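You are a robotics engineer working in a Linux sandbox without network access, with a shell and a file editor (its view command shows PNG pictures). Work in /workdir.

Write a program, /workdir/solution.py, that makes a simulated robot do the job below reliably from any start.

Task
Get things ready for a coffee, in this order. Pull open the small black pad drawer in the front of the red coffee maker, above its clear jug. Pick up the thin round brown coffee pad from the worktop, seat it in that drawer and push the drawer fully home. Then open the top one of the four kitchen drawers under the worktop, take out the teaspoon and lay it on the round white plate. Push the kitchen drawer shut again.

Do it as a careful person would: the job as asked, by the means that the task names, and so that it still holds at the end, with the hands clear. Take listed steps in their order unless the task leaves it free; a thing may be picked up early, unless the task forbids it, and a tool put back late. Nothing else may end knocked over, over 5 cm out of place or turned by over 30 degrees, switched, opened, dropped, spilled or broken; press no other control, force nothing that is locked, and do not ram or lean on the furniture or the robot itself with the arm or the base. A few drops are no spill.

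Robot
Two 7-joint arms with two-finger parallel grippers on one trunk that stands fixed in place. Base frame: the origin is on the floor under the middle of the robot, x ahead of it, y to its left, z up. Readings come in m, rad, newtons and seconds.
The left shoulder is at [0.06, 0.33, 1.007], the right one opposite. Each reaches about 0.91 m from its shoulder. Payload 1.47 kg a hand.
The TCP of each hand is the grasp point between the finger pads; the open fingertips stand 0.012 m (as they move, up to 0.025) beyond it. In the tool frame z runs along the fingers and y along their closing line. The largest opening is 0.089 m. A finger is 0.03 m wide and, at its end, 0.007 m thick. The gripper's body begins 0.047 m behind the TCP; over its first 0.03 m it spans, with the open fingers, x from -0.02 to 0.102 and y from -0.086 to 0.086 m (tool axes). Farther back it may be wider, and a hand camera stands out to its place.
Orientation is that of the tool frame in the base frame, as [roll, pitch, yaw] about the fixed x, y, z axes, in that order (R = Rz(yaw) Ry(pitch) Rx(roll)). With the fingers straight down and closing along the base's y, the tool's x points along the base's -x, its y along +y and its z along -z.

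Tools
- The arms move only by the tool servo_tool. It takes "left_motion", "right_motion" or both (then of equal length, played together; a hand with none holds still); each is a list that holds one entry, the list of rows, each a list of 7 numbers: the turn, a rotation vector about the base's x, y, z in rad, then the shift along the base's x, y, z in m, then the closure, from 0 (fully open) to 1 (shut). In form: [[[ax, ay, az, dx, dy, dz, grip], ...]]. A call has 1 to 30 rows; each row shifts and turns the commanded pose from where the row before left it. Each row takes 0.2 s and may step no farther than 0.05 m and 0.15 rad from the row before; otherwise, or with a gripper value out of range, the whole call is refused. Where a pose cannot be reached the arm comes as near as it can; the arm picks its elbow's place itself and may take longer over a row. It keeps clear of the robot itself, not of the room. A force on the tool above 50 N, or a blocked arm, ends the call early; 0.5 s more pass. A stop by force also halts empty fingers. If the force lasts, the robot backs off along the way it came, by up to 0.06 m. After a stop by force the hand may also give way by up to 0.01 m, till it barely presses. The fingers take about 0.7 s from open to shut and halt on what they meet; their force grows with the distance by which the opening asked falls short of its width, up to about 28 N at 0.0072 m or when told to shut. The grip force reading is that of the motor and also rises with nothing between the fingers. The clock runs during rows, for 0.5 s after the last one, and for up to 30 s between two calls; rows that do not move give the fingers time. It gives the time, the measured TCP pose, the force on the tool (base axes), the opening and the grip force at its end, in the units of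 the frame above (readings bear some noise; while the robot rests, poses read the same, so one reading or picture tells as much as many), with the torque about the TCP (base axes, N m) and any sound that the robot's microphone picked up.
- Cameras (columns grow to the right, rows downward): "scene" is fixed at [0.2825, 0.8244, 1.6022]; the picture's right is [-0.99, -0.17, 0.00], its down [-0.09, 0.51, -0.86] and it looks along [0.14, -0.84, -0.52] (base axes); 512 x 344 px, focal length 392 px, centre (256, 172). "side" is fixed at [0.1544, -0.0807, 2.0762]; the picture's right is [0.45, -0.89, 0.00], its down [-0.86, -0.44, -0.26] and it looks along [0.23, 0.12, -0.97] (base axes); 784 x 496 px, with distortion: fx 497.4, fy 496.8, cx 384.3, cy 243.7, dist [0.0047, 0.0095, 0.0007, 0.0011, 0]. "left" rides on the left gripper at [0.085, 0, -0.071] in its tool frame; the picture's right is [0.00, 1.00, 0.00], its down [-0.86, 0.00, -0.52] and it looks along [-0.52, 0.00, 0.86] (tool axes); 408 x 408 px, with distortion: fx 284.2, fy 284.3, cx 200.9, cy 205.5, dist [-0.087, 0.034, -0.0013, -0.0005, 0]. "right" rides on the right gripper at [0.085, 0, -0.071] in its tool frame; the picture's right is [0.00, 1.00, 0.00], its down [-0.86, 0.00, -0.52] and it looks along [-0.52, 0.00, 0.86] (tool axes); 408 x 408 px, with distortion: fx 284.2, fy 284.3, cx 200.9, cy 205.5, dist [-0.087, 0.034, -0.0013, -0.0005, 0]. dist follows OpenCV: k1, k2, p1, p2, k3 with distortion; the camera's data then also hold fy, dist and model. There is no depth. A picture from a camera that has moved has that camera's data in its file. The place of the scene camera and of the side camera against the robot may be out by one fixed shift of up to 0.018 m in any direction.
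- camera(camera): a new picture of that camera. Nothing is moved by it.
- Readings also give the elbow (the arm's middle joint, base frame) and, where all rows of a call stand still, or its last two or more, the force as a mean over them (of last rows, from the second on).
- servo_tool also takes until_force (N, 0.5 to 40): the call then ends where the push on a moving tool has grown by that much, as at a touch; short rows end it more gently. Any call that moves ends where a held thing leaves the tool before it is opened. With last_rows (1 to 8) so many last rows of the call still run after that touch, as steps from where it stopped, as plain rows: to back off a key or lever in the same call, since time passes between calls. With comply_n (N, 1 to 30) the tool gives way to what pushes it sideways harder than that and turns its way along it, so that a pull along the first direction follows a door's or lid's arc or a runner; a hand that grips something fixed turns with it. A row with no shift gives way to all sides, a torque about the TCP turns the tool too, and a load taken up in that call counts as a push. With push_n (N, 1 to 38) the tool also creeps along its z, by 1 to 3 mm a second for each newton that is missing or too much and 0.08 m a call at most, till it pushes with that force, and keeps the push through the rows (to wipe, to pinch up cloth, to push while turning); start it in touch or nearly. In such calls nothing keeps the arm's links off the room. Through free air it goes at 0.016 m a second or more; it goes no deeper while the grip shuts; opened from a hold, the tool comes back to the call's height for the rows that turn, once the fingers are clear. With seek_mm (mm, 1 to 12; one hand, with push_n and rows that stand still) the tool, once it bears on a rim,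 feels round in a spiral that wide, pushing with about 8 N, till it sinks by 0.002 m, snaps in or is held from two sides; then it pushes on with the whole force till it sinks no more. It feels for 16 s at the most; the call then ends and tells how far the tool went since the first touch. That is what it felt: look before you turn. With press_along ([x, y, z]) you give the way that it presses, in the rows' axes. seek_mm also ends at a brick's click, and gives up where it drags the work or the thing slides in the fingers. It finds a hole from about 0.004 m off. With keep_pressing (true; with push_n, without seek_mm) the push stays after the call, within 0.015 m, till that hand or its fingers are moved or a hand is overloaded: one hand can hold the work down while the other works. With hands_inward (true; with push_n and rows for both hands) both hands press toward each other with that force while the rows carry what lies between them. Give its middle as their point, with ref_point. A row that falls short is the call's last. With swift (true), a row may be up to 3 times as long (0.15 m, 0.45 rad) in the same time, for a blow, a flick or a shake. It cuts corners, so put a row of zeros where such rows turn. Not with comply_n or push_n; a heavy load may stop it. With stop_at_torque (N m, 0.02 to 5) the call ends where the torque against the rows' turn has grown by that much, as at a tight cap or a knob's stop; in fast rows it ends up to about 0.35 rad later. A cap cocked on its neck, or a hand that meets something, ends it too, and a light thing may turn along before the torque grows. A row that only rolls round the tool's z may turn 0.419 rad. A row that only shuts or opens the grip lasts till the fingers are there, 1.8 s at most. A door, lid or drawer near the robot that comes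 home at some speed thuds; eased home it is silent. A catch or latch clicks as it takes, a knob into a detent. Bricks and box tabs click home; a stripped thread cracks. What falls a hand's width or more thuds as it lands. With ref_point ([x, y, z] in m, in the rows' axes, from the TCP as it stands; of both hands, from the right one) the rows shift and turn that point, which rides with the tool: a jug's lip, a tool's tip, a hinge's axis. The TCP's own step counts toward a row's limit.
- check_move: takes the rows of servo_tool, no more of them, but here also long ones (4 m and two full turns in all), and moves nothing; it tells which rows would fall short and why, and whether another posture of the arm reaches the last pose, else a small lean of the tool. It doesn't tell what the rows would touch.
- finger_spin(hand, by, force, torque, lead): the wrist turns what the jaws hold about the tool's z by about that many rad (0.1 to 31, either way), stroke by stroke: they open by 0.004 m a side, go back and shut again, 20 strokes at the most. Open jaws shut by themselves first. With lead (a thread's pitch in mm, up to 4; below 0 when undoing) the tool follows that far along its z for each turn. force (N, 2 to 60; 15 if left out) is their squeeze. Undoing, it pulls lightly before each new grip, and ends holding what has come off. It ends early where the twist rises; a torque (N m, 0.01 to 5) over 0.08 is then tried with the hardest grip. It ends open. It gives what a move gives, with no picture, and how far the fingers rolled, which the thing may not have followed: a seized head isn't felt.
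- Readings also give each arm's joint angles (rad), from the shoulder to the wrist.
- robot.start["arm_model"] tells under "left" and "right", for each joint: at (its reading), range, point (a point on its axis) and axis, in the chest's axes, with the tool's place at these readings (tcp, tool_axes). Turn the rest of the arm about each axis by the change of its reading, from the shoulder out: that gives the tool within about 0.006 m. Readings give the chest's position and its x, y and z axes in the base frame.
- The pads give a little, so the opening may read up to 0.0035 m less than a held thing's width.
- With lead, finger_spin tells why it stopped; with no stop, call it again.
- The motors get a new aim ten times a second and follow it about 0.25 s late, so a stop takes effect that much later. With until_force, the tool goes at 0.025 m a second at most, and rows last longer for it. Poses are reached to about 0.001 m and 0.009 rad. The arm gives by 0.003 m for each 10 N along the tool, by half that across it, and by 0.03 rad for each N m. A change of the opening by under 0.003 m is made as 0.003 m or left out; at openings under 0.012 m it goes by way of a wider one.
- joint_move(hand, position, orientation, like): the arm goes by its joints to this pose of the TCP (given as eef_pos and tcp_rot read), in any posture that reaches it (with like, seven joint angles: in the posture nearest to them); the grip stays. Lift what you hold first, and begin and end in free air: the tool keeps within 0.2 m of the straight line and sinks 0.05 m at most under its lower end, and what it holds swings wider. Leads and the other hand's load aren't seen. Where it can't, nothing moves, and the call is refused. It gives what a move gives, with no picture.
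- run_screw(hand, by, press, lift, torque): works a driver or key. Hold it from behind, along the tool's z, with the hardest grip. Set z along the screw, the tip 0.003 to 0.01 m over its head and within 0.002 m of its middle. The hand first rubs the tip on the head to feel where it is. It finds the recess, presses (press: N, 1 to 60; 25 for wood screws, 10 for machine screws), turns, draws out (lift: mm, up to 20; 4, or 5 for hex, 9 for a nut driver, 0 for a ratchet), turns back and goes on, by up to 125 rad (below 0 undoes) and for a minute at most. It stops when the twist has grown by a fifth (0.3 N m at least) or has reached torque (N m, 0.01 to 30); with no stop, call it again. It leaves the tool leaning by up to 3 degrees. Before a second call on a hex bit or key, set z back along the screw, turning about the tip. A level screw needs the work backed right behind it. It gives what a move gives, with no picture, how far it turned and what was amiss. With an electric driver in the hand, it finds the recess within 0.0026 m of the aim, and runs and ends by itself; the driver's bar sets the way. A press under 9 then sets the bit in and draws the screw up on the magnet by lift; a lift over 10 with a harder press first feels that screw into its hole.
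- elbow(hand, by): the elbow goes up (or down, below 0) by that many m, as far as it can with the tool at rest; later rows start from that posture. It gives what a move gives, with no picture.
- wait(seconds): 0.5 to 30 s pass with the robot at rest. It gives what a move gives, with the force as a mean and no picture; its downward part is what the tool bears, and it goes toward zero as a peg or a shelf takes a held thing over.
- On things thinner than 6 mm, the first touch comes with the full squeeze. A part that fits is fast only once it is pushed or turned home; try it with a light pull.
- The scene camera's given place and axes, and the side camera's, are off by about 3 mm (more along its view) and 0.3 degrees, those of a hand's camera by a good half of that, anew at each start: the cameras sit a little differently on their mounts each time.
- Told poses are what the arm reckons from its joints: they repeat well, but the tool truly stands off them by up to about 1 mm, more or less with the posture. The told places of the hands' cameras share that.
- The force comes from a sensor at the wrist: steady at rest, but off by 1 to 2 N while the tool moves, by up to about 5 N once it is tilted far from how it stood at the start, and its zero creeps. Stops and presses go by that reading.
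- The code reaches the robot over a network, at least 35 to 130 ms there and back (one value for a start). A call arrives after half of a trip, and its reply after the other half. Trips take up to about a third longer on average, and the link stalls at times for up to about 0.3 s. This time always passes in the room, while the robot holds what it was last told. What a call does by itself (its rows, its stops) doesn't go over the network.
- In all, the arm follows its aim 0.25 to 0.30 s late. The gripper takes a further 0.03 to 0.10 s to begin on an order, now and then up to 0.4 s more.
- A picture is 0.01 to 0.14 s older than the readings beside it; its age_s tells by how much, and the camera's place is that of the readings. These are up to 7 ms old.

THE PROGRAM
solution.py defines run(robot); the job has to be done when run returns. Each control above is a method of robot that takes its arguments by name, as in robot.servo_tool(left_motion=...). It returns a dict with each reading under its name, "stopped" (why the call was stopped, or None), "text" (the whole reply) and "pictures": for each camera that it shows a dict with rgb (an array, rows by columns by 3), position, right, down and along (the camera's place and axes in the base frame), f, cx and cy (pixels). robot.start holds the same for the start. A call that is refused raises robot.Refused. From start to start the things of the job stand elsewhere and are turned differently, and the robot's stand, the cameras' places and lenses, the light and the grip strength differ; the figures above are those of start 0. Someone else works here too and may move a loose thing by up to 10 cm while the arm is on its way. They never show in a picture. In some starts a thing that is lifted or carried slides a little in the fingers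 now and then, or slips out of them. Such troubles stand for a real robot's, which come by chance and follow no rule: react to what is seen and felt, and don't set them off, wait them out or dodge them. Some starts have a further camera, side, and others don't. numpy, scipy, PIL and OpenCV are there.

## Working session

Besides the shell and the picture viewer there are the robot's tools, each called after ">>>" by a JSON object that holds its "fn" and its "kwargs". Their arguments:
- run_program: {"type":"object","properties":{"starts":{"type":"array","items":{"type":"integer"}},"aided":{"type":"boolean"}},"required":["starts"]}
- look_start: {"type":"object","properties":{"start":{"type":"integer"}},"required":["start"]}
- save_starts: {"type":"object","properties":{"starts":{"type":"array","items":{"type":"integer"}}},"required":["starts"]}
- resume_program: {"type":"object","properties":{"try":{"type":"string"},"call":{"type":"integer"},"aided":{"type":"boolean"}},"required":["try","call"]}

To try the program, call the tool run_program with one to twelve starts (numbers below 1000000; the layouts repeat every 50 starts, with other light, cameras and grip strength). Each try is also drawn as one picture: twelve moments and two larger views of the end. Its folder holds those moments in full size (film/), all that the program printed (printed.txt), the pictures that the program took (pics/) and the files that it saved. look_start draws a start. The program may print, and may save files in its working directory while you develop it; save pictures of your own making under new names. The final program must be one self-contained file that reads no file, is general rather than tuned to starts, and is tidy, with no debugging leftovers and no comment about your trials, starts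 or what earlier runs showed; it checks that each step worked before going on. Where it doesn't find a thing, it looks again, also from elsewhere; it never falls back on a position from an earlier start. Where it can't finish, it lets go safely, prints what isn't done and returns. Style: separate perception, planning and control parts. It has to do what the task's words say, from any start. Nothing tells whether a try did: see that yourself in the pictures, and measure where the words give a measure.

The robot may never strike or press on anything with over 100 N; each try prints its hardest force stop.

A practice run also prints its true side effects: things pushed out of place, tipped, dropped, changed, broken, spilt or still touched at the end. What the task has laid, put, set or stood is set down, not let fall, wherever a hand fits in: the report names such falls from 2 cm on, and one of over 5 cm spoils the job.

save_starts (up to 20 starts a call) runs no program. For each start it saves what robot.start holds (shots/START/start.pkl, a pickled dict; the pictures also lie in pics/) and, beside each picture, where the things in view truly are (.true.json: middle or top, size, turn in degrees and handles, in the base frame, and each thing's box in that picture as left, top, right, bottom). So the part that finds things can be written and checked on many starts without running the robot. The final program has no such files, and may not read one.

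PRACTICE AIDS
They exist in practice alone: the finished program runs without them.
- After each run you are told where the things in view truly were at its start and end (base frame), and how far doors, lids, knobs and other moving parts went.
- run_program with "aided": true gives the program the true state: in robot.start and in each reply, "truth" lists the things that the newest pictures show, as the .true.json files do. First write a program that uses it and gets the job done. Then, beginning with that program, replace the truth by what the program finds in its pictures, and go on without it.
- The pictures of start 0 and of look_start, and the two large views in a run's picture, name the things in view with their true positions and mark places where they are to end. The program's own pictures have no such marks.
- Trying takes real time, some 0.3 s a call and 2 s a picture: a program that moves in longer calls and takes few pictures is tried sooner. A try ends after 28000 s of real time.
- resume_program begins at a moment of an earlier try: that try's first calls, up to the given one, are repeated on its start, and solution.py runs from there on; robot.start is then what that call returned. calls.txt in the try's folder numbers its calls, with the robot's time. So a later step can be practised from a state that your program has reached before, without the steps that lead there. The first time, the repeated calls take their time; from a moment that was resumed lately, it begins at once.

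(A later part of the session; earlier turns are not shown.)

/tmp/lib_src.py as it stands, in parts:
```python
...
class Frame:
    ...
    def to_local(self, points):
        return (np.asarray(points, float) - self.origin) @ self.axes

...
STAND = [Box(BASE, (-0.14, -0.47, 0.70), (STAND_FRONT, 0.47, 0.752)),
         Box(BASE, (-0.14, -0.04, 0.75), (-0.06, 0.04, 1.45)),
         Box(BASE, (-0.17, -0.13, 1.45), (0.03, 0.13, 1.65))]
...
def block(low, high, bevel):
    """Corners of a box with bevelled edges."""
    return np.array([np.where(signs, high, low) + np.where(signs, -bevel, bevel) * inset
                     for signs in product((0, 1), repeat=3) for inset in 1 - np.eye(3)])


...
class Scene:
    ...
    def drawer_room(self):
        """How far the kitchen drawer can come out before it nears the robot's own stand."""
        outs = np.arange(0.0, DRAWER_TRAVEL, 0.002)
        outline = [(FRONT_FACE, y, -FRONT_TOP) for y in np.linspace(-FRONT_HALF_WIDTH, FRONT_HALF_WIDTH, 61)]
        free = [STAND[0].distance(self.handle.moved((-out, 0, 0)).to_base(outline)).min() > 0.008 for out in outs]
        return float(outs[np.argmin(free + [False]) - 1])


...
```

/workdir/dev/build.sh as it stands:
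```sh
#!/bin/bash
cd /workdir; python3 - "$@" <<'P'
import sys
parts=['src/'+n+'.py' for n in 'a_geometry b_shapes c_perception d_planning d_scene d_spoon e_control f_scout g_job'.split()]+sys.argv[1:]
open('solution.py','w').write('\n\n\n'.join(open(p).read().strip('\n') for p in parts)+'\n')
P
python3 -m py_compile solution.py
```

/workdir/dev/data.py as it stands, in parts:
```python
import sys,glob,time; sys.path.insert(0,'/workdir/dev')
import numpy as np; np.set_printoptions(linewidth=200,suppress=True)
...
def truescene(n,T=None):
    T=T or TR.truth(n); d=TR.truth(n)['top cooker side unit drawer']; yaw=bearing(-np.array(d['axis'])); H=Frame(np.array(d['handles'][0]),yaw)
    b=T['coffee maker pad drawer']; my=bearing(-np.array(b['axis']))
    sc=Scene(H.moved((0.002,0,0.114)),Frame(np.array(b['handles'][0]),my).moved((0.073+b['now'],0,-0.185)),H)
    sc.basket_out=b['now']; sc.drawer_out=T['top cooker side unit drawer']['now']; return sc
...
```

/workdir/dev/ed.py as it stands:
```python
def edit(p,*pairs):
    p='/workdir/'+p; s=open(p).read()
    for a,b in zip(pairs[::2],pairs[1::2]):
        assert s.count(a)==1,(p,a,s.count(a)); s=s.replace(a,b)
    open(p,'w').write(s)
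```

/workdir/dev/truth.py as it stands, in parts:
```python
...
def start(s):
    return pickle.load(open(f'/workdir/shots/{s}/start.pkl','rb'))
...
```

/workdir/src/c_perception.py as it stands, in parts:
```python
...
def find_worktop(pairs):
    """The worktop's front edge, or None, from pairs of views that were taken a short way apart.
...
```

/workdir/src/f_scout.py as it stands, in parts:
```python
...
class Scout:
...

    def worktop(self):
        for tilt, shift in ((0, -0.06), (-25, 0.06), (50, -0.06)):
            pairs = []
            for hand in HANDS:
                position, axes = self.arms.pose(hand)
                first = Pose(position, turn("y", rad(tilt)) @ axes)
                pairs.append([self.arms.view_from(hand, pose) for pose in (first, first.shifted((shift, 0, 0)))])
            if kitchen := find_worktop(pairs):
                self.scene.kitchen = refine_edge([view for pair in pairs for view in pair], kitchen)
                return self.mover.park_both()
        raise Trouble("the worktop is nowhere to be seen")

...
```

```bash
cd /workdir; cat > /tmp/t3.py <<'EOF'
import sys; sys.path.insert(0,'/workdir/dev')
from ed import edit
edit('src/f_scout.py','''            if kitchen := find_worktop(pairs):
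''','''            kitchen = find_worktop(pairs)
            if kitchen and kitchen.to_local(block(STAND[0].low, STAND[0].high, 0.0))[:, 0].max() < 0.06:
''','''    def worktop(self):
''','''    def worktop(self):
        """Find the worktop's edge from where the hands start. It has to leave room for the robot's stand."""
''')
EOF
python3 /tmp/t3.py; python3 - <<'EOF'
import sys; sys.path.insert(0,'/workdir/dev')
from data import *
print([(n,round(float(truescene(n).kitchen.to_local(block(STAND[0].low, STAND[0].high, 0.0))[:, 0].max()),3),round(truescene(n).drawer_room(),2)) for n in range(40)])
EOF
dev/build.sh dev/hooks2.py
```

```text
[(0, -0.32, 0.35), (1, -0.034, 0.18), (2, -0.32, 0.35), (3, 0.016, 0.24), (4, -0.035, 0.18), (5, -0.27, 0.3), (6, -0.37, 0.4), (7, -0.37, 0.4), (8, -0.27, 0.3), (9, -0.37, 0.4), (10, -0.32, 0.35), (11, -0.27, 0.3), (12, -0.32, 0.35), (13, -0.37, 0.4), (14, -0.27, 0.3), (15, -0.32, 0.35), (16, -0.32, 0.35), (17, -0.32, 0.35), (18, -0.32, 0.35), (19, -0.37, 0.4), (20, -0.32, 0.35), (21, -0.27, 0.3), (22, -0.27, 0.3), (23, -0.47, 0.46), (24, -0.32, 0.35), (25, -0.27, 0.3), (26, -0.32, 0.35), (27, -0.27, 0.3), (28, -0.27, 0.3), (29, -0.27, 0.3), (30, -0.27, 0.3), (31, -0.32, 0.35), (32, -0.035, 0.13), (33, -0.42, 0.45), (34, -0.32, 0.35), (35, 0.016, 0.13), (36, -0.37, 0.4), (37, -0.27, 0.3), (38, -0.32, 0.35), (39, -0.32, 0.35)]
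```

>>> {"fn": "run_program", "kwargs": {"starts": [101,110,111,112,113,114,115,116,117,118,119,120], "aided": true}}

```text
start 101: the program ran to its end; ended at 334 s after 203 calls; force stops 0; side effects: none; picture: runs/040_start101/film.png
truly, at the start (base frame, m): coffee maker pad drawer middle [0.54, -0.54, 1.09], slid to -0.0 (shut 0.0, open 0.115); coffee pad middle [0.542, -0.353, 0.915], turned -14.0 degrees; top cooker side unit drawer middle [0.649, -0.376, 0.778], slid to 0.0 (shut 0.0, open 0.475); plate 2h top [0.337, -0.476, 0.915], turned -132.0 degrees; plate middle [0.337, -0.476, 0.921], turned -132.0 degrees; coffee jug middle [0.533, -0.533, 0.992], turned -135.0 degrees; coffee maker switch middle [0.414, -0.612, 0.943], turned to -10.0 degrees (shut -10.0, open 10.0); coffee maker middle [0.529, -0.61, 1.035], turned -135.0 degrees
truly, at the end (base frame, m): coffee maker pad drawer middle [0.54, -0.54, 1.09], slid to 0.0 (shut 0.0, open 0.115); coffee pad middle [0.549, -0.548, 1.089], turned 54.0 degrees; top cooker side unit drawer middle [0.649, -0.376, 0.778], slid to 0.0 (shut 0.0, open 0.475); teaspoon middle [0.33, -0.469, 0.926], turned -103.0 degrees; plate 2h top [0.337, -0.476, 0.915], turned -132.0 degrees; egg boiler switch middle [0.166, -0.818, 0.943], turned to -10.0 degrees (shut -10.0, open 10.0); egg boiler lid middle [0.234, -0.898, 1.023], turned -135.0 degrees; coffee maker switch middle [0.414, -0.612, 0.943], turned to -10.0 degrees (shut -10.0, open 10.0); plate middle [0.337, -0.476, 0.921], turned -132.0 degrees; coffee maker tank middle [0.493, -0.688, 1.01], turned -135.0 degrees; egg boiler middle [0.218, -0.882, 0.945], turned -135.0 degrees
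truly, parts that move: coffee maker pad drawer slides from 0 (shut) to 115 (open) mm: -0 at the start, -0 to 111.1 on the way, 0 at the end; top cooker side unit drawer slides from 0 (shut) to 475 (open) mm: 0 at the start, 0 to 191.1 on the way, 0 at the end; coffee maker switch turns from -10 (shut) to 10 (open) degrees: -10 at the start, -10 to -10 on the way, -10 at the end; egg boiler switch turns from -10 (shut) to 10 (open) degrees: -10 at the start, -10 to -10 on the way, -10 at the end; coffee maker socket switch turns from -10 (shut) to 10 (open) degrees: 10 at the start, 10 to 10 on the way, 10 at the end; toaster browning dial turns from 0 (shut) to 250 (open) degrees: 100 at the start, 100 to 100 on the way, 100 at the end; toaster cancel button slides from 0 (shut) to 2 (open) mm: -0 at the start, -0 to -0 on the way, -0 at the end; toaster lever slides from 0 (shut) to 76 (open) mm: -0 at the start, -0 to -0 on the way, -0 at the end
undone []

start 110: the program ran to its end; ended at 407 s after 230 calls; force stops 0; side effects: none; picture: runs/040_start110/film.png
truly, at the start (base frame, m): coffee maker pad drawer middle [0.764, -0.1, 1.09], slid to -0.0 (shut 0.0, open 0.115); coffee pad middle [0.533, 0.021, 0.915], turned -9.0 degrees; coffee basket top [0.775, -0.1, 1.083], turned -90.0 degrees; top cooker side unit drawer middle [0.725, 0.093, 0.778], slid to 0.0 (shut 0.0, open 0.475); plate 2h top [0.6, -0.27, 0.915], turned 0.0 degrees
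truly, at the end (base frame, m): coffee maker pad drawer middle [0.764, -0.1, 1.09], slid to 0.0 (shut 0.0, open 0.115); coffee pad middle [0.776, -0.101, 1.089], turned 11.0 degrees; top cooker side unit drawer middle [0.725, 0.093, 0.778], slid to 0.0 (shut 0.0, open 0.475); teaspoon middle [0.604, -0.27, 0.927], turned 75.0 degrees; plate 2h top [0.6, -0.27, 0.915], turned 0.0 degrees
truly, parts that move: coffee maker pad drawer slides from 0 (shut) to 115 (open) mm: -0 at the start, -0 to 111.7 on the way, 0 at the end; top cooker side unit drawer slides from 0 (shut) to 475 (open) mm: 0 at the start, 0 to 349.4 on the way, 0 at the end; egg boiler switch turns from -10 (shut) to 10 (open) degrees: -10 at the start, -10 to -10 on the way, -10 at the end; coffee maker switch turns from -10 (shut) to 10 (open) degrees: -10 at the start, -10 to -10 on the way, -10 at the end; coffee maker socket switch turns from -10 (shut) to 10 (open) degrees: 10 at the start, 10 to 10 on the way, 10 at the end; toaster browning dial turns from 0 (shut) to 250 (open) degrees: 100 at the start, 100 to 100 on the way, 100 at the end; toaster cancel button slides from 0 (shut) to 2 (open) mm: -0 at the start, -0 to -0 on the way, -0 at the end; second cooker side unit drawer slides from 0 (shut) to 475 (open) mm: 0 at the start, 0 to 0 on the way, 0 at the end
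undone []

start 111: the program ran to its end; ended at 443 s after 246 calls; force stops 0; side effects: none; picture: runs/040_start111/film.png
truly, at the start (base frame, m): coffee maker pad drawer middle [0.714, -0.05, 1.09], slid to -0.0 (shut 0.0, open 0.115); coffee pad middle [0.567, 0.05, 0.915], turned -119.0 degrees; coffee basket top [0.725, -0.05, 1.083], turned -90.0 degrees; top cooker side unit drawer middle [0.675, 0.143, 0.778], slid to 0.0 (shut 0.0, open 0.475); plate 2h top [0.55, -0.22, 0.915], turned 0.0 degrees; coffee pad dish middle [0.55, 0.2, 0.922], turned -90.0 degrees; plate middle [0.55, -0.22, 0.921], turned 0.0 degrees
truly, at the end (base frame, m): coffee maker pad drawer middle [0.713, -0.049, 1.09], slid to 0.0 (shut 0.0, open 0.115); top cooker side unit drawer middle [0.675, 0.143, 0.778], slid to 0.0 (shut 0.0, open 0.475); teaspoon middle [0.555, -0.219, 0.926], turned 141.0 degrees
truly, parts that move: coffee maker pad drawer slides from 0 (shut) to 115 (open) mm: -0 at the start, -0 to 111.5 on the way, 0 at the end; top cooker side unit drawer slides from 0 (shut) to 475 (open) mm: 0 at the start, 0 to 299 on the way, 0 at the end; coffee maker switch turns from -10 (shut) to 10 (open) degrees: -10 at the start, -10 to -10 on the way, -10 at the end; toaster browning dial turns from 0 (shut) to 250 (open) degrees: 100 at the start, 100 to 100 on the way, 100 at the end; toaster cancel button slides from 0 (shut) to 2 (open) mm: -0 at the start, -0 to -0 on the way, -0 at the end; toaster lever slides from 0 (shut) to 76 (open) mm: -0 at the start, -0 to -0 on the way, -0 at the end; coffee maker socket switch turns from -10 (shut) to 10 (open) degrees: 10 at the start, 10 to 10 on the way, 10 at the end; second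 cooker side unit drawer slides from 0 (shut) to 475 (open) mm: 0 at the start, 0 to 0 on the way, 0 at the end
undone []

start 112: the program ran to its end; ended at 354 s after 212 calls; force stops 0; side effects: none; picture: runs/040_start112/film.png
truly, at the start (base frame, m): coffee maker pad drawer middle [0.764, -0.05, 1.09], slid to -0.0 (shut 0.0, open 0.115); coffee pad middle [0.577, 0.082, 0.915], turned 28.0 degrees; coffee basket top [0.775, -0.05, 1.083], turned -90.0 degrees; top cooker side unit drawer middle [0.725, 0.143, 0.778], slid to 0.0 (shut 0.0, open 0.475); plate 2h top [0.567, -0.293, 0.915], turned -175.0 degrees
truly, at the end (base frame, m): coffee maker pad drawer middle [0.764, -0.051, 1.09], slid to 0.0 (shut 0.0, open 0.115); coffee pad middle [0.776, -0.051, 1.089], turned -17.0 degrees; top cooker side unit drawer middle [0.725, 0.143, 0.778], slid to 0.0 (shut 0.0, open 0.475); teaspoon middle [0.567, -0.299, 0.926], turned 22.0 degrees; plate 2h top [0.567, -0.293, 0.915], turned -174.0 degrees
truly, parts that move: coffee maker pad drawer slides from 0 (shut) to 115 (open) mm: -0 at the start, -0 to 111.8 on the way, 0 at the end; top cooker side unit drawer slides from 0 (shut) to 475 (open) mm: 0 at the start, 0 to 349.8 on the way, 0 at the end; egg boiler switch turns from -10 (shut) to 10 (open) degrees: -10 at the start, -10 to -10 on the way, -10 at the end; coffee maker switch turns from -10 (shut) to 10 (open) degrees: -10 at the start, -10 to -10 on the way, -10 at the end; toaster browning dial turns from 0 (shut) to 250 (open) degrees: 100 at the start, 100 to 100 on the way, 100 at the end; toaster cancel button slides from 0 (shut) to 2 (open) mm: -0 at the start, -0 to -0 on the way, -0 at the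 end; toaster lever slides from 0 (shut) to 76 (open) mm: -0 at the start, -0 to -0 on the way, -0 at the end; coffee maker socket switch turns from -10 (shut) to 10 (open) degrees: 10 at the start, 10 to 10 on the way, 10 at the end
undone []

start 113: the program ran to its end; ended at 514 s after 309 calls; force stops 0; side effects: none; picture: runs/040_start113/film.png
truly, at the start (base frame, m): coffee maker pad drawer middle [0.814, -0.05, 1.09], slid to -0.0 (shut 0.0, open 0.115); coffee pad middle [0.623, 0.066, 0.915], turned -124.0 degrees; coffee basket top [0.825, -0.05, 1.083], turned -90.0 degrees; top cooker side unit drawer middle [0.775, 0.143, 0.778], slid to 0.0 (shut 0.0, open 0.475); plate 2h top [0.65, -0.22, 0.915], turned 0.0 degrees
truly, at the end (base frame, m): coffee maker pad drawer middle [0.813, -0.047, 1.09], slid to 0.0 (shut 0.0, open 0.115); coffee pad middle [0.825, -0.044, 1.089], turned 149.0 degrees; top cooker side unit drawer middle [0.775, 0.143, 0.778], slid to 0.0 (shut 0.0, open 0.475); plate 2h top [0.646, -0.22, 0.915], turned 1.0 degrees
truly, parts that move: coffee maker pad drawer slides from 0 (shut) to 115 (open) mm: -0 at the start, -0 to 111.4 on the way, 0 at the end; top cooker side unit drawer slides from 0 (shut) to 475 (open) mm: 0 at the start, 0 to 399.4 on the way, 0 at the end; coffee maker switch turns from -10 (shut) to 10 (open) degrees: -10 at the start, -10 to -10 on the way, -10 at the end; toaster browning dial turns from 0 (shut) to 250 (open) degrees: 100 at the start, 100 to 100 on the way, 100 at the end; coffee maker socket switch turns from -10 (shut) to 10 (open) degrees: 10 at the start, 10 to 10 on the way, 10 at the end; toaster cancel button slides from 0 (shut) to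 2 (open) mm: -0 at the start, -0 to -0 on the way, -0 at the end; second cooker side unit drawer slides from 0 (shut) to 475 (open) mm: 0 at the start, 0 to 0 on the way, 0 at the end; toaster lever slides from 0 (shut) to 76 (open) mm: -0 at the start, -0 to -0 on the way, -0 at the end
Trying to seat the coffee pad in its drawer: the pad did not get to the drawer.
Trying to seat the coffee pad in its drawer: the fingers missed the pad.
undone []

start 114: the program ran to its end; ended at 384 s after 214 calls; force stops 0; side effects: none; picture: runs/040_start114/film.png
truly, at the start (base frame, m): coffee maker pad drawer middle [0.714, 0.0, 1.09], slid to -0.0 (shut 0.0, open 0.115); coffee pad middle [0.474, 0.103, 0.915], turned -69.0 degrees; coffee basket top [0.725, 0.0, 1.083], turned -90.0 degrees; top cooker side unit drawer middle [0.675, 0.193, 0.778], slid to 0.0 (shut 0.0, open 0.475); plate 2h top [0.515, -0.163, 0.915], turned -98.0 degrees; plate middle [0.515, -0.163, 0.921], turned -98.0 degrees; coffee pad dish middle [0.55, 0.25, 0.922], turned -90.0 degrees
truly, at the end (base frame, m): coffee maker pad drawer middle [0.714, -0.001, 1.09], slid to 0.0 (shut 0.0, open 0.115); coffee pad middle [0.726, 0.001, 1.089], turned -67.0 degrees; top cooker side unit drawer middle [0.675, 0.193, 0.778], slid to 0.0 (shut 0.0, open 0.475); teaspoon middle [0.511, -0.166, 0.926], turned 43.0 degrees; plate 2h top [0.515, -0.163, 0.915], turned -98.0 degrees
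truly, parts that move: coffee maker pad drawer slides from 0 (shut) to 115 (open) mm: -0 at the start, -0 to 111.2 on the way, 0 at the end; top cooker side unit drawer slides from 0 (shut) to 475 (open) mm: 0 at the start, 0 to 299.8 on the way, 0 at the end; egg boiler switch turns from -10 (shut) to 10 (open) degrees: -10 at the start, -10 to -10 on the way, -10 at the end; coffee maker switch turns from -10 (shut) to 10 (open) degrees: -10 at the start, -10 to -10 on the way, -10 at the end; toaster browning dial turns from 0 (shut) to 250 (open) degrees: 100 at the start, 100 to 100 on the way, 100 at the end; toaster lever slides from 0 (shut) to 76 (open) mm: -0 at the start, -0 to -0 on the way, -0 at the end; coffee maker socket switch turns from -10 (shut) to 10 (open) degrees: 10 at the start, 10 to 10 on the way, 10 at the end; second cooker side unit drawer slides from 0 (shut) to 475 (open) mm: 0 at the start, 0 to 0 on the way, 0 at the end
undone []

start 115: the program ran to its end; ended at 384 s after 208 calls; force stops 0; side effects: none; picture: runs/040_start115/film.png
truly, at the start (base frame, m): coffee maker pad drawer middle [0.764, -0.05, 1.09], slid to -0.0 (shut 0.0, open 0.115); coffee pad middle [0.636, 0.067, 0.915], turned 118.0 degrees; coffee basket top [0.775, -0.05, 1.083], turned -90.0 degrees; top cooker side unit drawer middle [0.725, 0.143, 0.778], slid to 0.0 (shut 0.0, open 0.475); plate 2h top [0.573, -0.208, 0.915], turned 99.0 degrees
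truly, at the end (base frame, m): coffee maker pad drawer middle [0.763, -0.05, 1.09], slid to 0.0 (shut 0.0, open 0.115); coffee pad middle [0.774, -0.048, 1.089], turned 97.0 degrees; top cooker side unit drawer middle [0.725, 0.143, 0.778], slid to 0.0 (shut 0.0, open 0.475); teaspoon middle [0.57, -0.204, 0.926], turned -27.0 degrees; plate 2h top [0.573, -0.208, 0.915], turned 99.0 degrees
truly, parts that move: coffee maker pad drawer slides from 0 (shut) to 115 (open) mm: -0 at the start, -0 to 111.7 on the way, 0 at the end; top cooker side unit drawer slides from 0 (shut) to 475 (open) mm: 0 at the start, 0 to 347.4 on the way, 0 at the end; egg boiler switch turns from -10 (shut) to 10 (open) degrees: -10 at the start, -10 to -10 on the way, -10 at the end; coffee maker switch turns from -10 (shut) to 10 (open) degrees: -10 at the start, -10 to -10 on the way, -10 at the end; toaster browning dial turns from 0 (shut) to 250 (open) degrees: 100 at the start, 100 to 100 on the way, 100 at the end; toaster lever slides from 0 (shut) to 76 (open) mm: -0 at the start, -0 to -0 on the way, -0 at the end; coffee maker socket switch turns from -10 (shut) to 10 (open) degrees: 10 at the start, 10 to 10 on the way, 10 at the end; second cooker side unit drawer slides from 0 (shut) to 475 (open) mm: 0 at the start, 0 to 0 on the way, 0 at the end
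undone []

start 116: the program ran to its end; ended at 431 s after 245 calls; force stops 0; side effects: none; picture: runs/040_start116/film.png
truly, at the start (base frame, m): coffee maker pad drawer middle [0.764, -0.05, 1.09], slid to -0.0 (shut 0.0, open 0.115); coffee pad middle [0.519, 0.085, 0.915], turned 168.0 degrees; coffee basket top [0.775, -0.05, 1.083], turned -90.0 degrees; top cooker side unit drawer middle [0.725, 0.143, 0.778], slid to 0.0 (shut 0.0, open 0.475); plate 2h top [0.6, -0.22, 0.915], turned 0.0 degrees
truly, at the end (base frame, m): coffee maker pad drawer middle [0.764, -0.049, 1.09], slid to -0.0 (shut 0.0, open 0.115); coffee pad middle [0.773, -0.047, 1.089], turned 120.0 degrees; top cooker side unit drawer middle [0.725, 0.143, 0.778], slid to 0.0001 (shut 0.0, open 0.475); teaspoon middle [0.597, -0.209, 0.926], turned -13.0 degrees; plate 2h top [0.599, -0.22, 0.915], turned 0.0 degrees
truly, parts that move: coffee maker pad drawer slides from 0 (shut) to 115 (open) mm: -0 at the start, -0 to 111 on the way, -0 at the end; top cooker side unit drawer slides from 0 (shut) to 475 (open) mm: 0 at the start, 0 to 347.8 on the way, 0.1 at the end; egg boiler switch turns from -10 (shut) to 10 (open) degrees: -10 at the start, -10 to -10 on the way, -10 at the end; coffee maker switch turns from -10 (shut) to 10 (open) degrees: -10 at the start, -10 to -10 on the way, -10 at the end; toaster browning dial turns from 0 (shut) to 250 (open) degrees: 100 at the start, 100 to 100 on the way, 100 at the end; toaster lever slides from 0 (shut) to 76 (open) mm: -0 at the start, -0 to -0 on the way, -0 at the end; coffee maker socket switch turns from -10 (shut) to 10 (open) degrees: 10 at the start, 10 to 10 on the way, 10 at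 the end; second cooker side unit drawer slides from 0 (shut) to 475 (open) mm: 0 at the start, 0 to 0 on the way, 0 at the end
undone []

start 117: the program ran to its end; ended at 446 s after 237 calls; force stops 0; side effects: none; picture: runs/040_start117/film.png
truly, at the start (base frame, m): coffee maker pad drawer middle [0.764, -0.05, 1.09], slid to -0.0 (shut 0.0, open 0.115); coffee pad middle [0.628, 0.072, 0.915], turned 122.0 degrees; coffee basket top [0.775, -0.05, 1.083], turned -90.0 degrees; top cooker side unit drawer middle [0.725, 0.143, 0.778], slid to -0.0 (shut 0.0, open 0.475); plate 2h top [0.6, -0.22, 0.915], turned 0.0 degrees
truly, at the end (base frame, m): coffee maker pad drawer middle [0.764, -0.049, 1.09], slid to 0.0 (shut 0.0, open 0.115); coffee pad middle [0.775, -0.048, 1.089], turned 99.0 degrees; top cooker side unit drawer middle [0.725, 0.143, 0.778], slid to 0.0 (shut 0.0, open 0.475); teaspoon middle [0.604, -0.217, 0.927], turned -17.0 degrees; plate 2h top [0.599, -0.22, 0.915], turned 0.0 degrees
truly, parts that move: coffee maker pad drawer slides from 0 (shut) to 115 (open) mm: -0 at the start, -0 to 109.7 on the way, 0 at the end; top cooker side unit drawer slides from 0 (shut) to 475 (open) mm: -0 at the start, -0 to 349 on the way, 0 at the end; egg boiler switch turns from -10 (shut) to 10 (open) degrees: -10 at the start, -10 to -10 on the way, -10 at the end; coffee maker switch turns from -10 (shut) to 10 (open) degrees: -10 at the start, -10 to -10 on the way, -10 at the end; coffee maker socket switch turns from -10 (shut) to 10 (open) degrees: 10 at the start, 10 to 10 on the way, 10 at the end; toaster browning dial turns from 0 (shut) to 250 (open) degrees: 100 at the start, 100 to 100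 on the way, 100 at the end; toaster lever slides from 0 (shut) to 76 (open) mm: -0 at the start, -0 to -0 on the way, -0 at the end; second cooker side unit drawer slides from 0 (shut) to 475 (open) mm: 0 at the start, 0 to 0 on the way, 0 at the end
Trying to lay the teaspoon on the plate: the teaspoon did not come up.
undone []

start 118: the program ran to its end; ended at 421 s after 242 calls; force stops 0; side effects: none; picture: runs/040_start118/film.png
truly, at the start (base frame, m): coffee maker pad drawer middle [0.764, 0.0, 1.09], slid to -0.0 (shut 0.0, open 0.115); coffee pad middle [0.554, 0.129, 0.915], turned 71.0 degrees; coffee basket top [0.775, 0.0, 1.083], turned -90.0 degrees; top cooker side unit drawer middle [0.725, 0.193, 0.778], slid to 0.0 (shut 0.0, open 0.475); plate 2h top [0.574, -0.233, 0.915], turned 5.0 degrees
truly, at the end (base frame, m): coffee maker pad drawer middle [0.763, 0.001, 1.09], slid to 0.0 (shut 0.0, open 0.115); coffee pad middle [0.771, 0.002, 1.089], turned -172.0 degrees; top cooker side unit drawer middle [0.725, 0.193, 0.778], slid to 0.0 (shut 0.0, open 0.475); teaspoon middle [0.573, -0.232, 0.926], turned -129.0 degrees; plate 2h top [0.574, -0.233, 0.915], turned 5.0 degrees
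truly, parts that move: coffee maker pad drawer slides from 0 (shut) to 115 (open) mm: -0 at the start, -0 to 111.6 on the way, 0 at the end; top cooker side unit drawer slides from 0 (shut) to 475 (open) mm: 0 at the start, 0 to 348.6 on the way, 0 at the end; coffee maker switch turns from -10 (shut) to 10 (open) degrees: -10 at the start, -10 to -10 on the way, -10 at the end; egg boiler switch turns from -10 (shut) to 10 (open) degrees: -10 at the start, -10 to -10 on the way, -10 at the end; toaster browning dial turns from 0 (shut) to 250 (open) degrees: 100 at the start, 100 to 100 on the way, 100 at the end; toaster cancel button slides from 0 (shut) to 2 (open) mm: -0 at the start, -0 to -0 on the way, -0 at the end; toaster lever slides from 0 (shut) to 76 (open) mm: -0 at the start, -0 to -0 on the way, -0 at the end; coffee maker socket switch turns from -10 (shut) to 10 (open) degrees: 10 at the start, 10 to 10 on the way, 10 at the end
Trying to seat the coffee pad in its drawer: the pad did not get to the drawer.
undone []

start 119: the program ran to its end; ended at 364 s after 209 calls; force stops 0; side effects: none; picture: runs/040_start119/film.png
truly, at the start (base frame, m): coffee maker pad drawer middle [0.814, -0.05, 1.09], slid to -0.0 (shut 0.0, open 0.115); coffee pad middle [0.566, 0.083, 0.915], turned 174.0 degrees; coffee basket top [0.825, -0.05, 1.083], turned -90.0 degrees; top cooker side unit drawer middle [0.775, 0.143, 0.778], slid to 0.0 (shut 0.0, open 0.475); plate 2h top [0.65, -0.22, 0.915], turned 0.0 degrees
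truly, at the end (base frame, m): coffee maker pad drawer middle [0.814, -0.049, 1.09], slid to 0.0 (shut 0.0, open 0.115); coffee pad middle [0.825, -0.046, 1.089], turned 132.0 degrees; top cooker side unit drawer middle [0.775, 0.143, 0.778], slid to 0.0 (shut 0.0, open 0.475); teaspoon middle [0.65, -0.218, 0.927], turned 129.0 degrees; plate 2h top [0.65, -0.22, 0.915], turned 0.0 degrees
truly, parts that move: coffee maker pad drawer slides from 0 (shut) to 115 (open) mm: -0 at the start, -0 to 110 on the way, 0 at the end; top cooker side unit drawer slides from 0 (shut) to 475 (open) mm: 0 at the start, 0 to 399.3 on the way, 0 at the end; egg boiler switch turns from -10 (shut) to 10 (open) degrees: -10 at the start, -10 to -10 on the way, -10 at the end; coffee maker switch turns from -10 (shut) to 10 (open) degrees: -10 at the start, -10 to -10 on the way, -10 at the end; coffee maker socket switch turns from -10 (shut) to 10 (open) degrees: 10 at the start, 10 to 10 on the way, 10 at the end; toaster browning dial turns from 0 (shut) to 250 (open) degrees: 100 at the start, 100 to 100 on the way, 100 at the end; toaster cancel button slides from 0 (shut) to 2 (open) mm: -0 at the start, -0 to -0 on the way, -0 at the end; second cooker side unit drawer slides from 0 (shut) to 475 (open) mm: 0 at the start, 0 to 0 on the way, 0 at the end
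undone []

start 120: the program ran to its end; ended at 387 s after 211 calls; force stops 0; side effects: none; picture: runs/040_start120/film.png
truly, at the start (base frame, m): coffee maker pad drawer middle [0.764, -0.1, 1.09], slid to -0.0 (shut 0.0, open 0.115); coffee pad middle [0.606, 0.01, 0.915], turned 1.0 degrees; coffee basket top [0.775, -0.1, 1.083], turned -90.0 degrees; top cooker side unit drawer middle [0.725, 0.093, 0.778], slid to 0.0 (shut 0.0, open 0.475); plate 2h top [0.6, -0.27, 0.915], turned 0.0 degrees
truly, at the end (base frame, m): coffee maker pad drawer middle [0.764, -0.1, 1.09], slid to 0.0 (shut 0.0, open 0.115); coffee pad middle [0.775, -0.101, 1.089], turned 0.0 degrees; top cooker side unit drawer middle [0.725, 0.093, 0.778], slid to 0.0 (shut 0.0, open 0.475); teaspoon middle [0.6, -0.27, 0.927], turned -150.0 degrees; plate 2h top [0.6, -0.27, 0.915], turned 0.0 degrees
truly, parts that move: coffee maker pad drawer slides from 0 (shut) to 115 (open) mm: -0 at the start, -0 to 110.4 on the way, 0 at the end; top cooker side unit drawer slides from 0 (shut) to 475 (open) mm: 0 at the start, 0 to 349.7 on the way, 0 at the end; egg boiler switch turns from -10 (shut) to 10 (open) degrees: -10 at the start, -10 to -10 on the way, -10 at the end; coffee maker switch turns from -10 (shut) to 10 (open) degrees: -10 at the start, -10 to -10 on the way, -10 at the end; coffee maker socket switch turns from -10 (shut) to 10 (open) degrees: 10 at the start, 10 to 10 on the way, 10 at the end; toaster browning dial turns from 0 (shut) to 250 (open) degrees: 100 at the start, 100 to 100 on the way, 100 at the end; toaster cancel button slides from 0 (shut) to 2 (open) mm: -0 at the start, -0 to -0 on the way, -0 at the end; toaster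 lever slides from 0 (shut) to 76 (open) mm: -0 at the start, -0 to -0 on the way, -0 at the end
undone []
```

```bash
cd /workdir; for s in 113 118; do echo == $s; grep -v "   view" runs/040_start$s/log.txt | sed -n '/STEP seat/,/STEP push the pad/p' | cut -c1-170; done; echo; grep -E "PLATE|CHECK|SPOON" runs/040_start113/log.txt | tail -8 | cut -c1-160;  grep -E "MAKER" runs/040_start111/log.txt | cut -c1-160
```

```text
== 113
STEP seat the coffee pad in its drawer 1 t 53.2
  PAD err [0, 2, -5] at [94, 82, 0]
     set_width l t 63.1 p [618, 68, 981] F [-0.3, 0.1, -0.7] w 0.0821 
  PLAN left pad 0.88
  PADAHEAD err [1, 2, -5]
     feel l t 68.2 p [619, 68, 931] F [-0.3, -0.3, -0.2] w 0.0821 FELT
     set_width l t 71.1 p [618, 68, 936] F [0.1, 0.2, -0.7] w 0.0655 
     carry_pad l t 72.4 p [618, 68, 980] F [-0.2, -0.1, -0.9] w 0.0655 
     carry_pad l t 75.7 p [652, 52, 1158] F [-0.2, -0.3, -1.3] w 0.0 stopped in row 13 (left hand): the held thing left the tool; the commanded pose is now the measured o
     set_width l t 77.2 p [652, 52, 1158] F [0.0, -0.2, -1.0] w 0.0815 
     set_width l t 81.9 p [610, -47, 1183] F [-0.2, -0.6, -0.8] w 0.0883 
  MAKER err [-1, 3, 0] 0.2 out 110 true 111 pad None truepad [-17, 30, -168] 180
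CHECK False
STEP seat the coffee pad in its drawer 2 t 82.8
  PAD err [0, 3, -5] at [169, -4, 0]
  NOPLAN seat_pad 92
     set_width l t 94.4 p [565, -48, 1136] F [-0.5, -0.4, -0.7] w 0.0616 
     slide l t 98.7 p [627, -49, 1101] F [-0.5, -0.5, -1.0] w 0.0616 
     set_width l t 100.5 p [626, -50, 1101] F [-0.4, -3.1, -0.8] w 0.0401 
     clamp l t 101.5 p [626, -49, 1101] F [0.1, -3.0, -1.0] w 0.0401 
     slide_home l t 106.2 p [724, -50, 1101] F [-2.9, -3.5, -0.5] w 0.0401 
     slide_home l t 110.1 p [738, -50, 1101] F [-2.2, -1.5, -0.9] w 0.0401 FELT heard: thud
     slide_home l t 111.6 p [738, -50, 1101] F [-7.4, -0.5, -1.0] w 0.0401 
     set_width l t 113.3 p [738, -50, 1101] F [-0.2, -0.2, -0.8] w 0.0623 
     set_width l t 120.2 p [687, -17, 998] F [-0.3, 0.2, -0.7] w 0.0 
     feel l t 125.8 p [687, -18, 947] F [0.0, -0.2, 0.0] w 0.0 FELT
     drag l t 126.7 p [687, -18, 947] F [-0.2, 0.1, 1.5] w 0.0 
     drag l t 134.8 p [590, -27, 947] F [1.1, 0.1, 2.3] w 0.0 
  SLIDEPAD [169, -4, 0] [-100, -10, 0]
     set_width l t 142.0 p [610, -48, 1183] F [-0.3, -0.1, -0.8] w 0.0887 
  MAKER err [0, 1, 0] 0.2 out 0 true 0 pad None truepad [-226, 19, -168] 180
CHECK False
STEP seat the coffee pad in its drawer 3 t 142.9
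  MAKER err [0, 1, 0] -0.0 out 0 true 0 pad None truepad [-226, 19, -168] 180
     set_width l t 155.2 p [676, -48, 1136] F [-0.1, -0.1, -1.2] w 0.0619 
     slide l t 159.6 p [737, -47, 1101] F [-0.2, -0.1, -0.8] w 0.0619 
     set_width l t 160.8 p [736, -49, 1101] F [-1.2, -2.1, 0.0] w 0.0401 
     clamp l t 161.7 p [736, -49, 1101] F [-0.5, -4.1, -0.5] w 0.0401 
     slide l t 165.7 p [625, -48, 1101] F [2.0, -1.5, -0.1] w 0.0401 
     set_width l t 166.8 p [625, -48, 1101] F [0.0, -0.3, -0.8] w 0.0623 
     set_width l t 170.6 p [611, -47, 1183] F [-0.3, -0.4, -1.2] w 0.0887 
  MAKER err [0, 4, 0] 0.5 out 111 true 111 pad None truepad [-115, 17, -168] 180
CHECK False
STEP seat the coffee pad in its drawer 4 t 171.4
  PAD err [1, 3, -5] at [72, -14, 0]
     set_width l t 186.1 p [595, -28, 980] F [-0.1, -0.1, -0.9] w 0.0821 
  PLAN left pad 0.79
  PADAHEAD err [1, 3, -5]
     feel l t 191.3 p [595, -27, 931] F [0.2, -0.5, -0.2] w 0.0821 FELT
     set_width l t 193.8 p [595, -27, 938] F [-0.6, 0.4, 2.6] w 0.0 
     set_width l t 195.3 p [595, -27, 935] F [0.0, 0.0, -0.6] w 0.0815 
     set_width l t 202.8 p [610, -44, 1183] F [-0.3, -0.3, -0.9] w 0.0883 
  MAKER err [0, 3, 0] 0.5 out 111 true 111 pad None truepad [-58, 88, -168] 180
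CHECK False
STEP seat the coffee pad in its drawer 5 t 203.8
  PAD err [0, 2, -5] at [128, 56, 0]
     set_width l t 214.7 p [652, 42, 980] F [0.1, 0.3, -0.9] w 0.0815 
  PLAN left pad 0.79
  PADAHEAD err [1, 2, -5]
     feel l t 220.0 p [653, 42, 931] F [-0.3, -0.5, 0.4] w 0.0815 FELT
     set_width l t 222.9 p [652, 43, 936] F [0.2, -0.3, -1.0] w 0.0655 
     carry_pad l t 224.2 p [652, 43, 981] F [-0.1, -0.3, -0.9] w 0.0655 
     carry_pad l t 228.4 p [710, -47, 1156] F [0.0, -0.1, -1.2] w 0.0655 
     feel l t 231.7 p [709, -46, 1123] F [-0.1, 0.0, -0.7] w 0.0655 
     set_width l t 232.8 p [709, -46, 1123] F [-0.1, 0.1, -0.4] w 0.0732 
     set_width l t 233.8 p [709, -46, 1123] F [-0.1, 0.1, -0.5] w 0.064 
     set_width l t 238.6 p [611, -45, 1182] F [0.1, -0.2, -0.6] w 0.0887 
  MAKER err [0, 4, 0] 0.5 out 111 true 111 pad [3, 3, 173] truepad [1, 4, 6] 180
CHECK True
STEP push the pad drawer home 1 t 239.6
== 118
STEP seat the coffee pad in its drawer 1 t 51.9
  PAD err [-3, 1, -4] at [66, 135, 0]
     set_width l t 67.2 p [552, 128, 980] F [-0.1, 0.1, -0.2] w 0.082 
  PLAN left pad 1.0
  PADAHEAD err [-1, 1, -4]
     feel l t 72.3 p [555, 128, 930] F [0.0, -0.4, 1.8] w 0.082 FELT
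     set_width l t 75.0 p [554, 128, 935] F [-0.1, -0.1, -0.2] w 0.0653 
     carry_pad l t 76.7 p [553, 128, 981] F [0.1, 0.1, -0.7] w 0.0653 
     carry_pad l t 78.7 p [553, 160, 1082] F [0.0, 0.0, -0.2] w 0.0 stopped in row 6 (left hand): the held thing left the tool; the commanded pose is now the measured one
     set_width l t 80.2 p [553, 160, 1082] F [0.1, -0.1, -0.1] w 0.0816 
     set_width l t 88.7 p [560, 1, 1184] F [0.0, 0.0, -0.1] w 0.0888 
  MAKER err [0, 0, 1] -0.1 out 115 true 112 pad None truepad [-102, 167, -168] 0
CHECK False
STEP seat the coffee pad in its drawer 2 t 89.6
  PAD err [-2, -1, -4] at [74, 172, 0]
     set_width l t 103.8 p [558, 164, 980] F [-0.1, 0.0, 0.0] w 0.0816 
  PLAN left pad 1.72
  PADAHEAD err [2, 2, -4]
     feel l t 108.9 p [562, 165, 930] F [0.3, 0.5, 0.6] w 0.082 FELT
     set_width l t 111.7 p [561, 165, 935] F [0.3, 0.0, -0.1] w 0.0653 
     carry_pad l t 113.2 p [558, 164, 981] F [0.0, -0.1, -0.1] w 0.0653 
     carry_pad l t 118.6 p [662, 1, 1156] F [0.1, -0.2, -0.5] w 0.0653 
     feel l t 121.8 p [662, 1, 1124] F [0.0, 0.1, -0.4] w 0.0653 
     set_width l t 122.9 p [662, 1, 1123] F [-0.3, -0.1, -0.2] w 0.0732 
     set_width l t 123.9 p [662, 1, 1123] F [-0.3, 0.1, -0.1] w 0.064 
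     set_width l t 130.1 p [560, 1, 1185] F [-0.1, -0.1, -0.1] w 0.0888 
  MAKER err [0, 0, 1] -0.1 out 115 true 112 pad [0, 1, 173] truepad [-3, 0, 6] 0
CHECK True
STEP push the pad drawer home 1 t 130.9

CHECK True
CHECK True
  PLATE err [2, 1, 0] None
  SPOON err ([2, 1, -8], 0) spoon [-138, -73, -29] yaw 159 tilt 0 out 400
  PLATEBELOW err [-2, -3, 0] 0
  PLATE err [-1, 1, 0] [3, 2, 0]
CHECK True
CHECK True
  MAKER err [-2, 1, 0] 0.2 out 0 true 0 pad None truepad [-158, 100, -168] 0
  MAKER err [-2, 0, 0] 0.2 out 106 true 112 pad None truepad [-46, 98, -168] 0
  MAKER err [-2, 0, 0] 0.2 out 106 true 112 pad [3, -2, 173] truepad [2, -3, 6] 0
  MAKER err [0, 0, 5] -0.1 out 0 true 0 pad None truepad [1, -2, 6] 0
```

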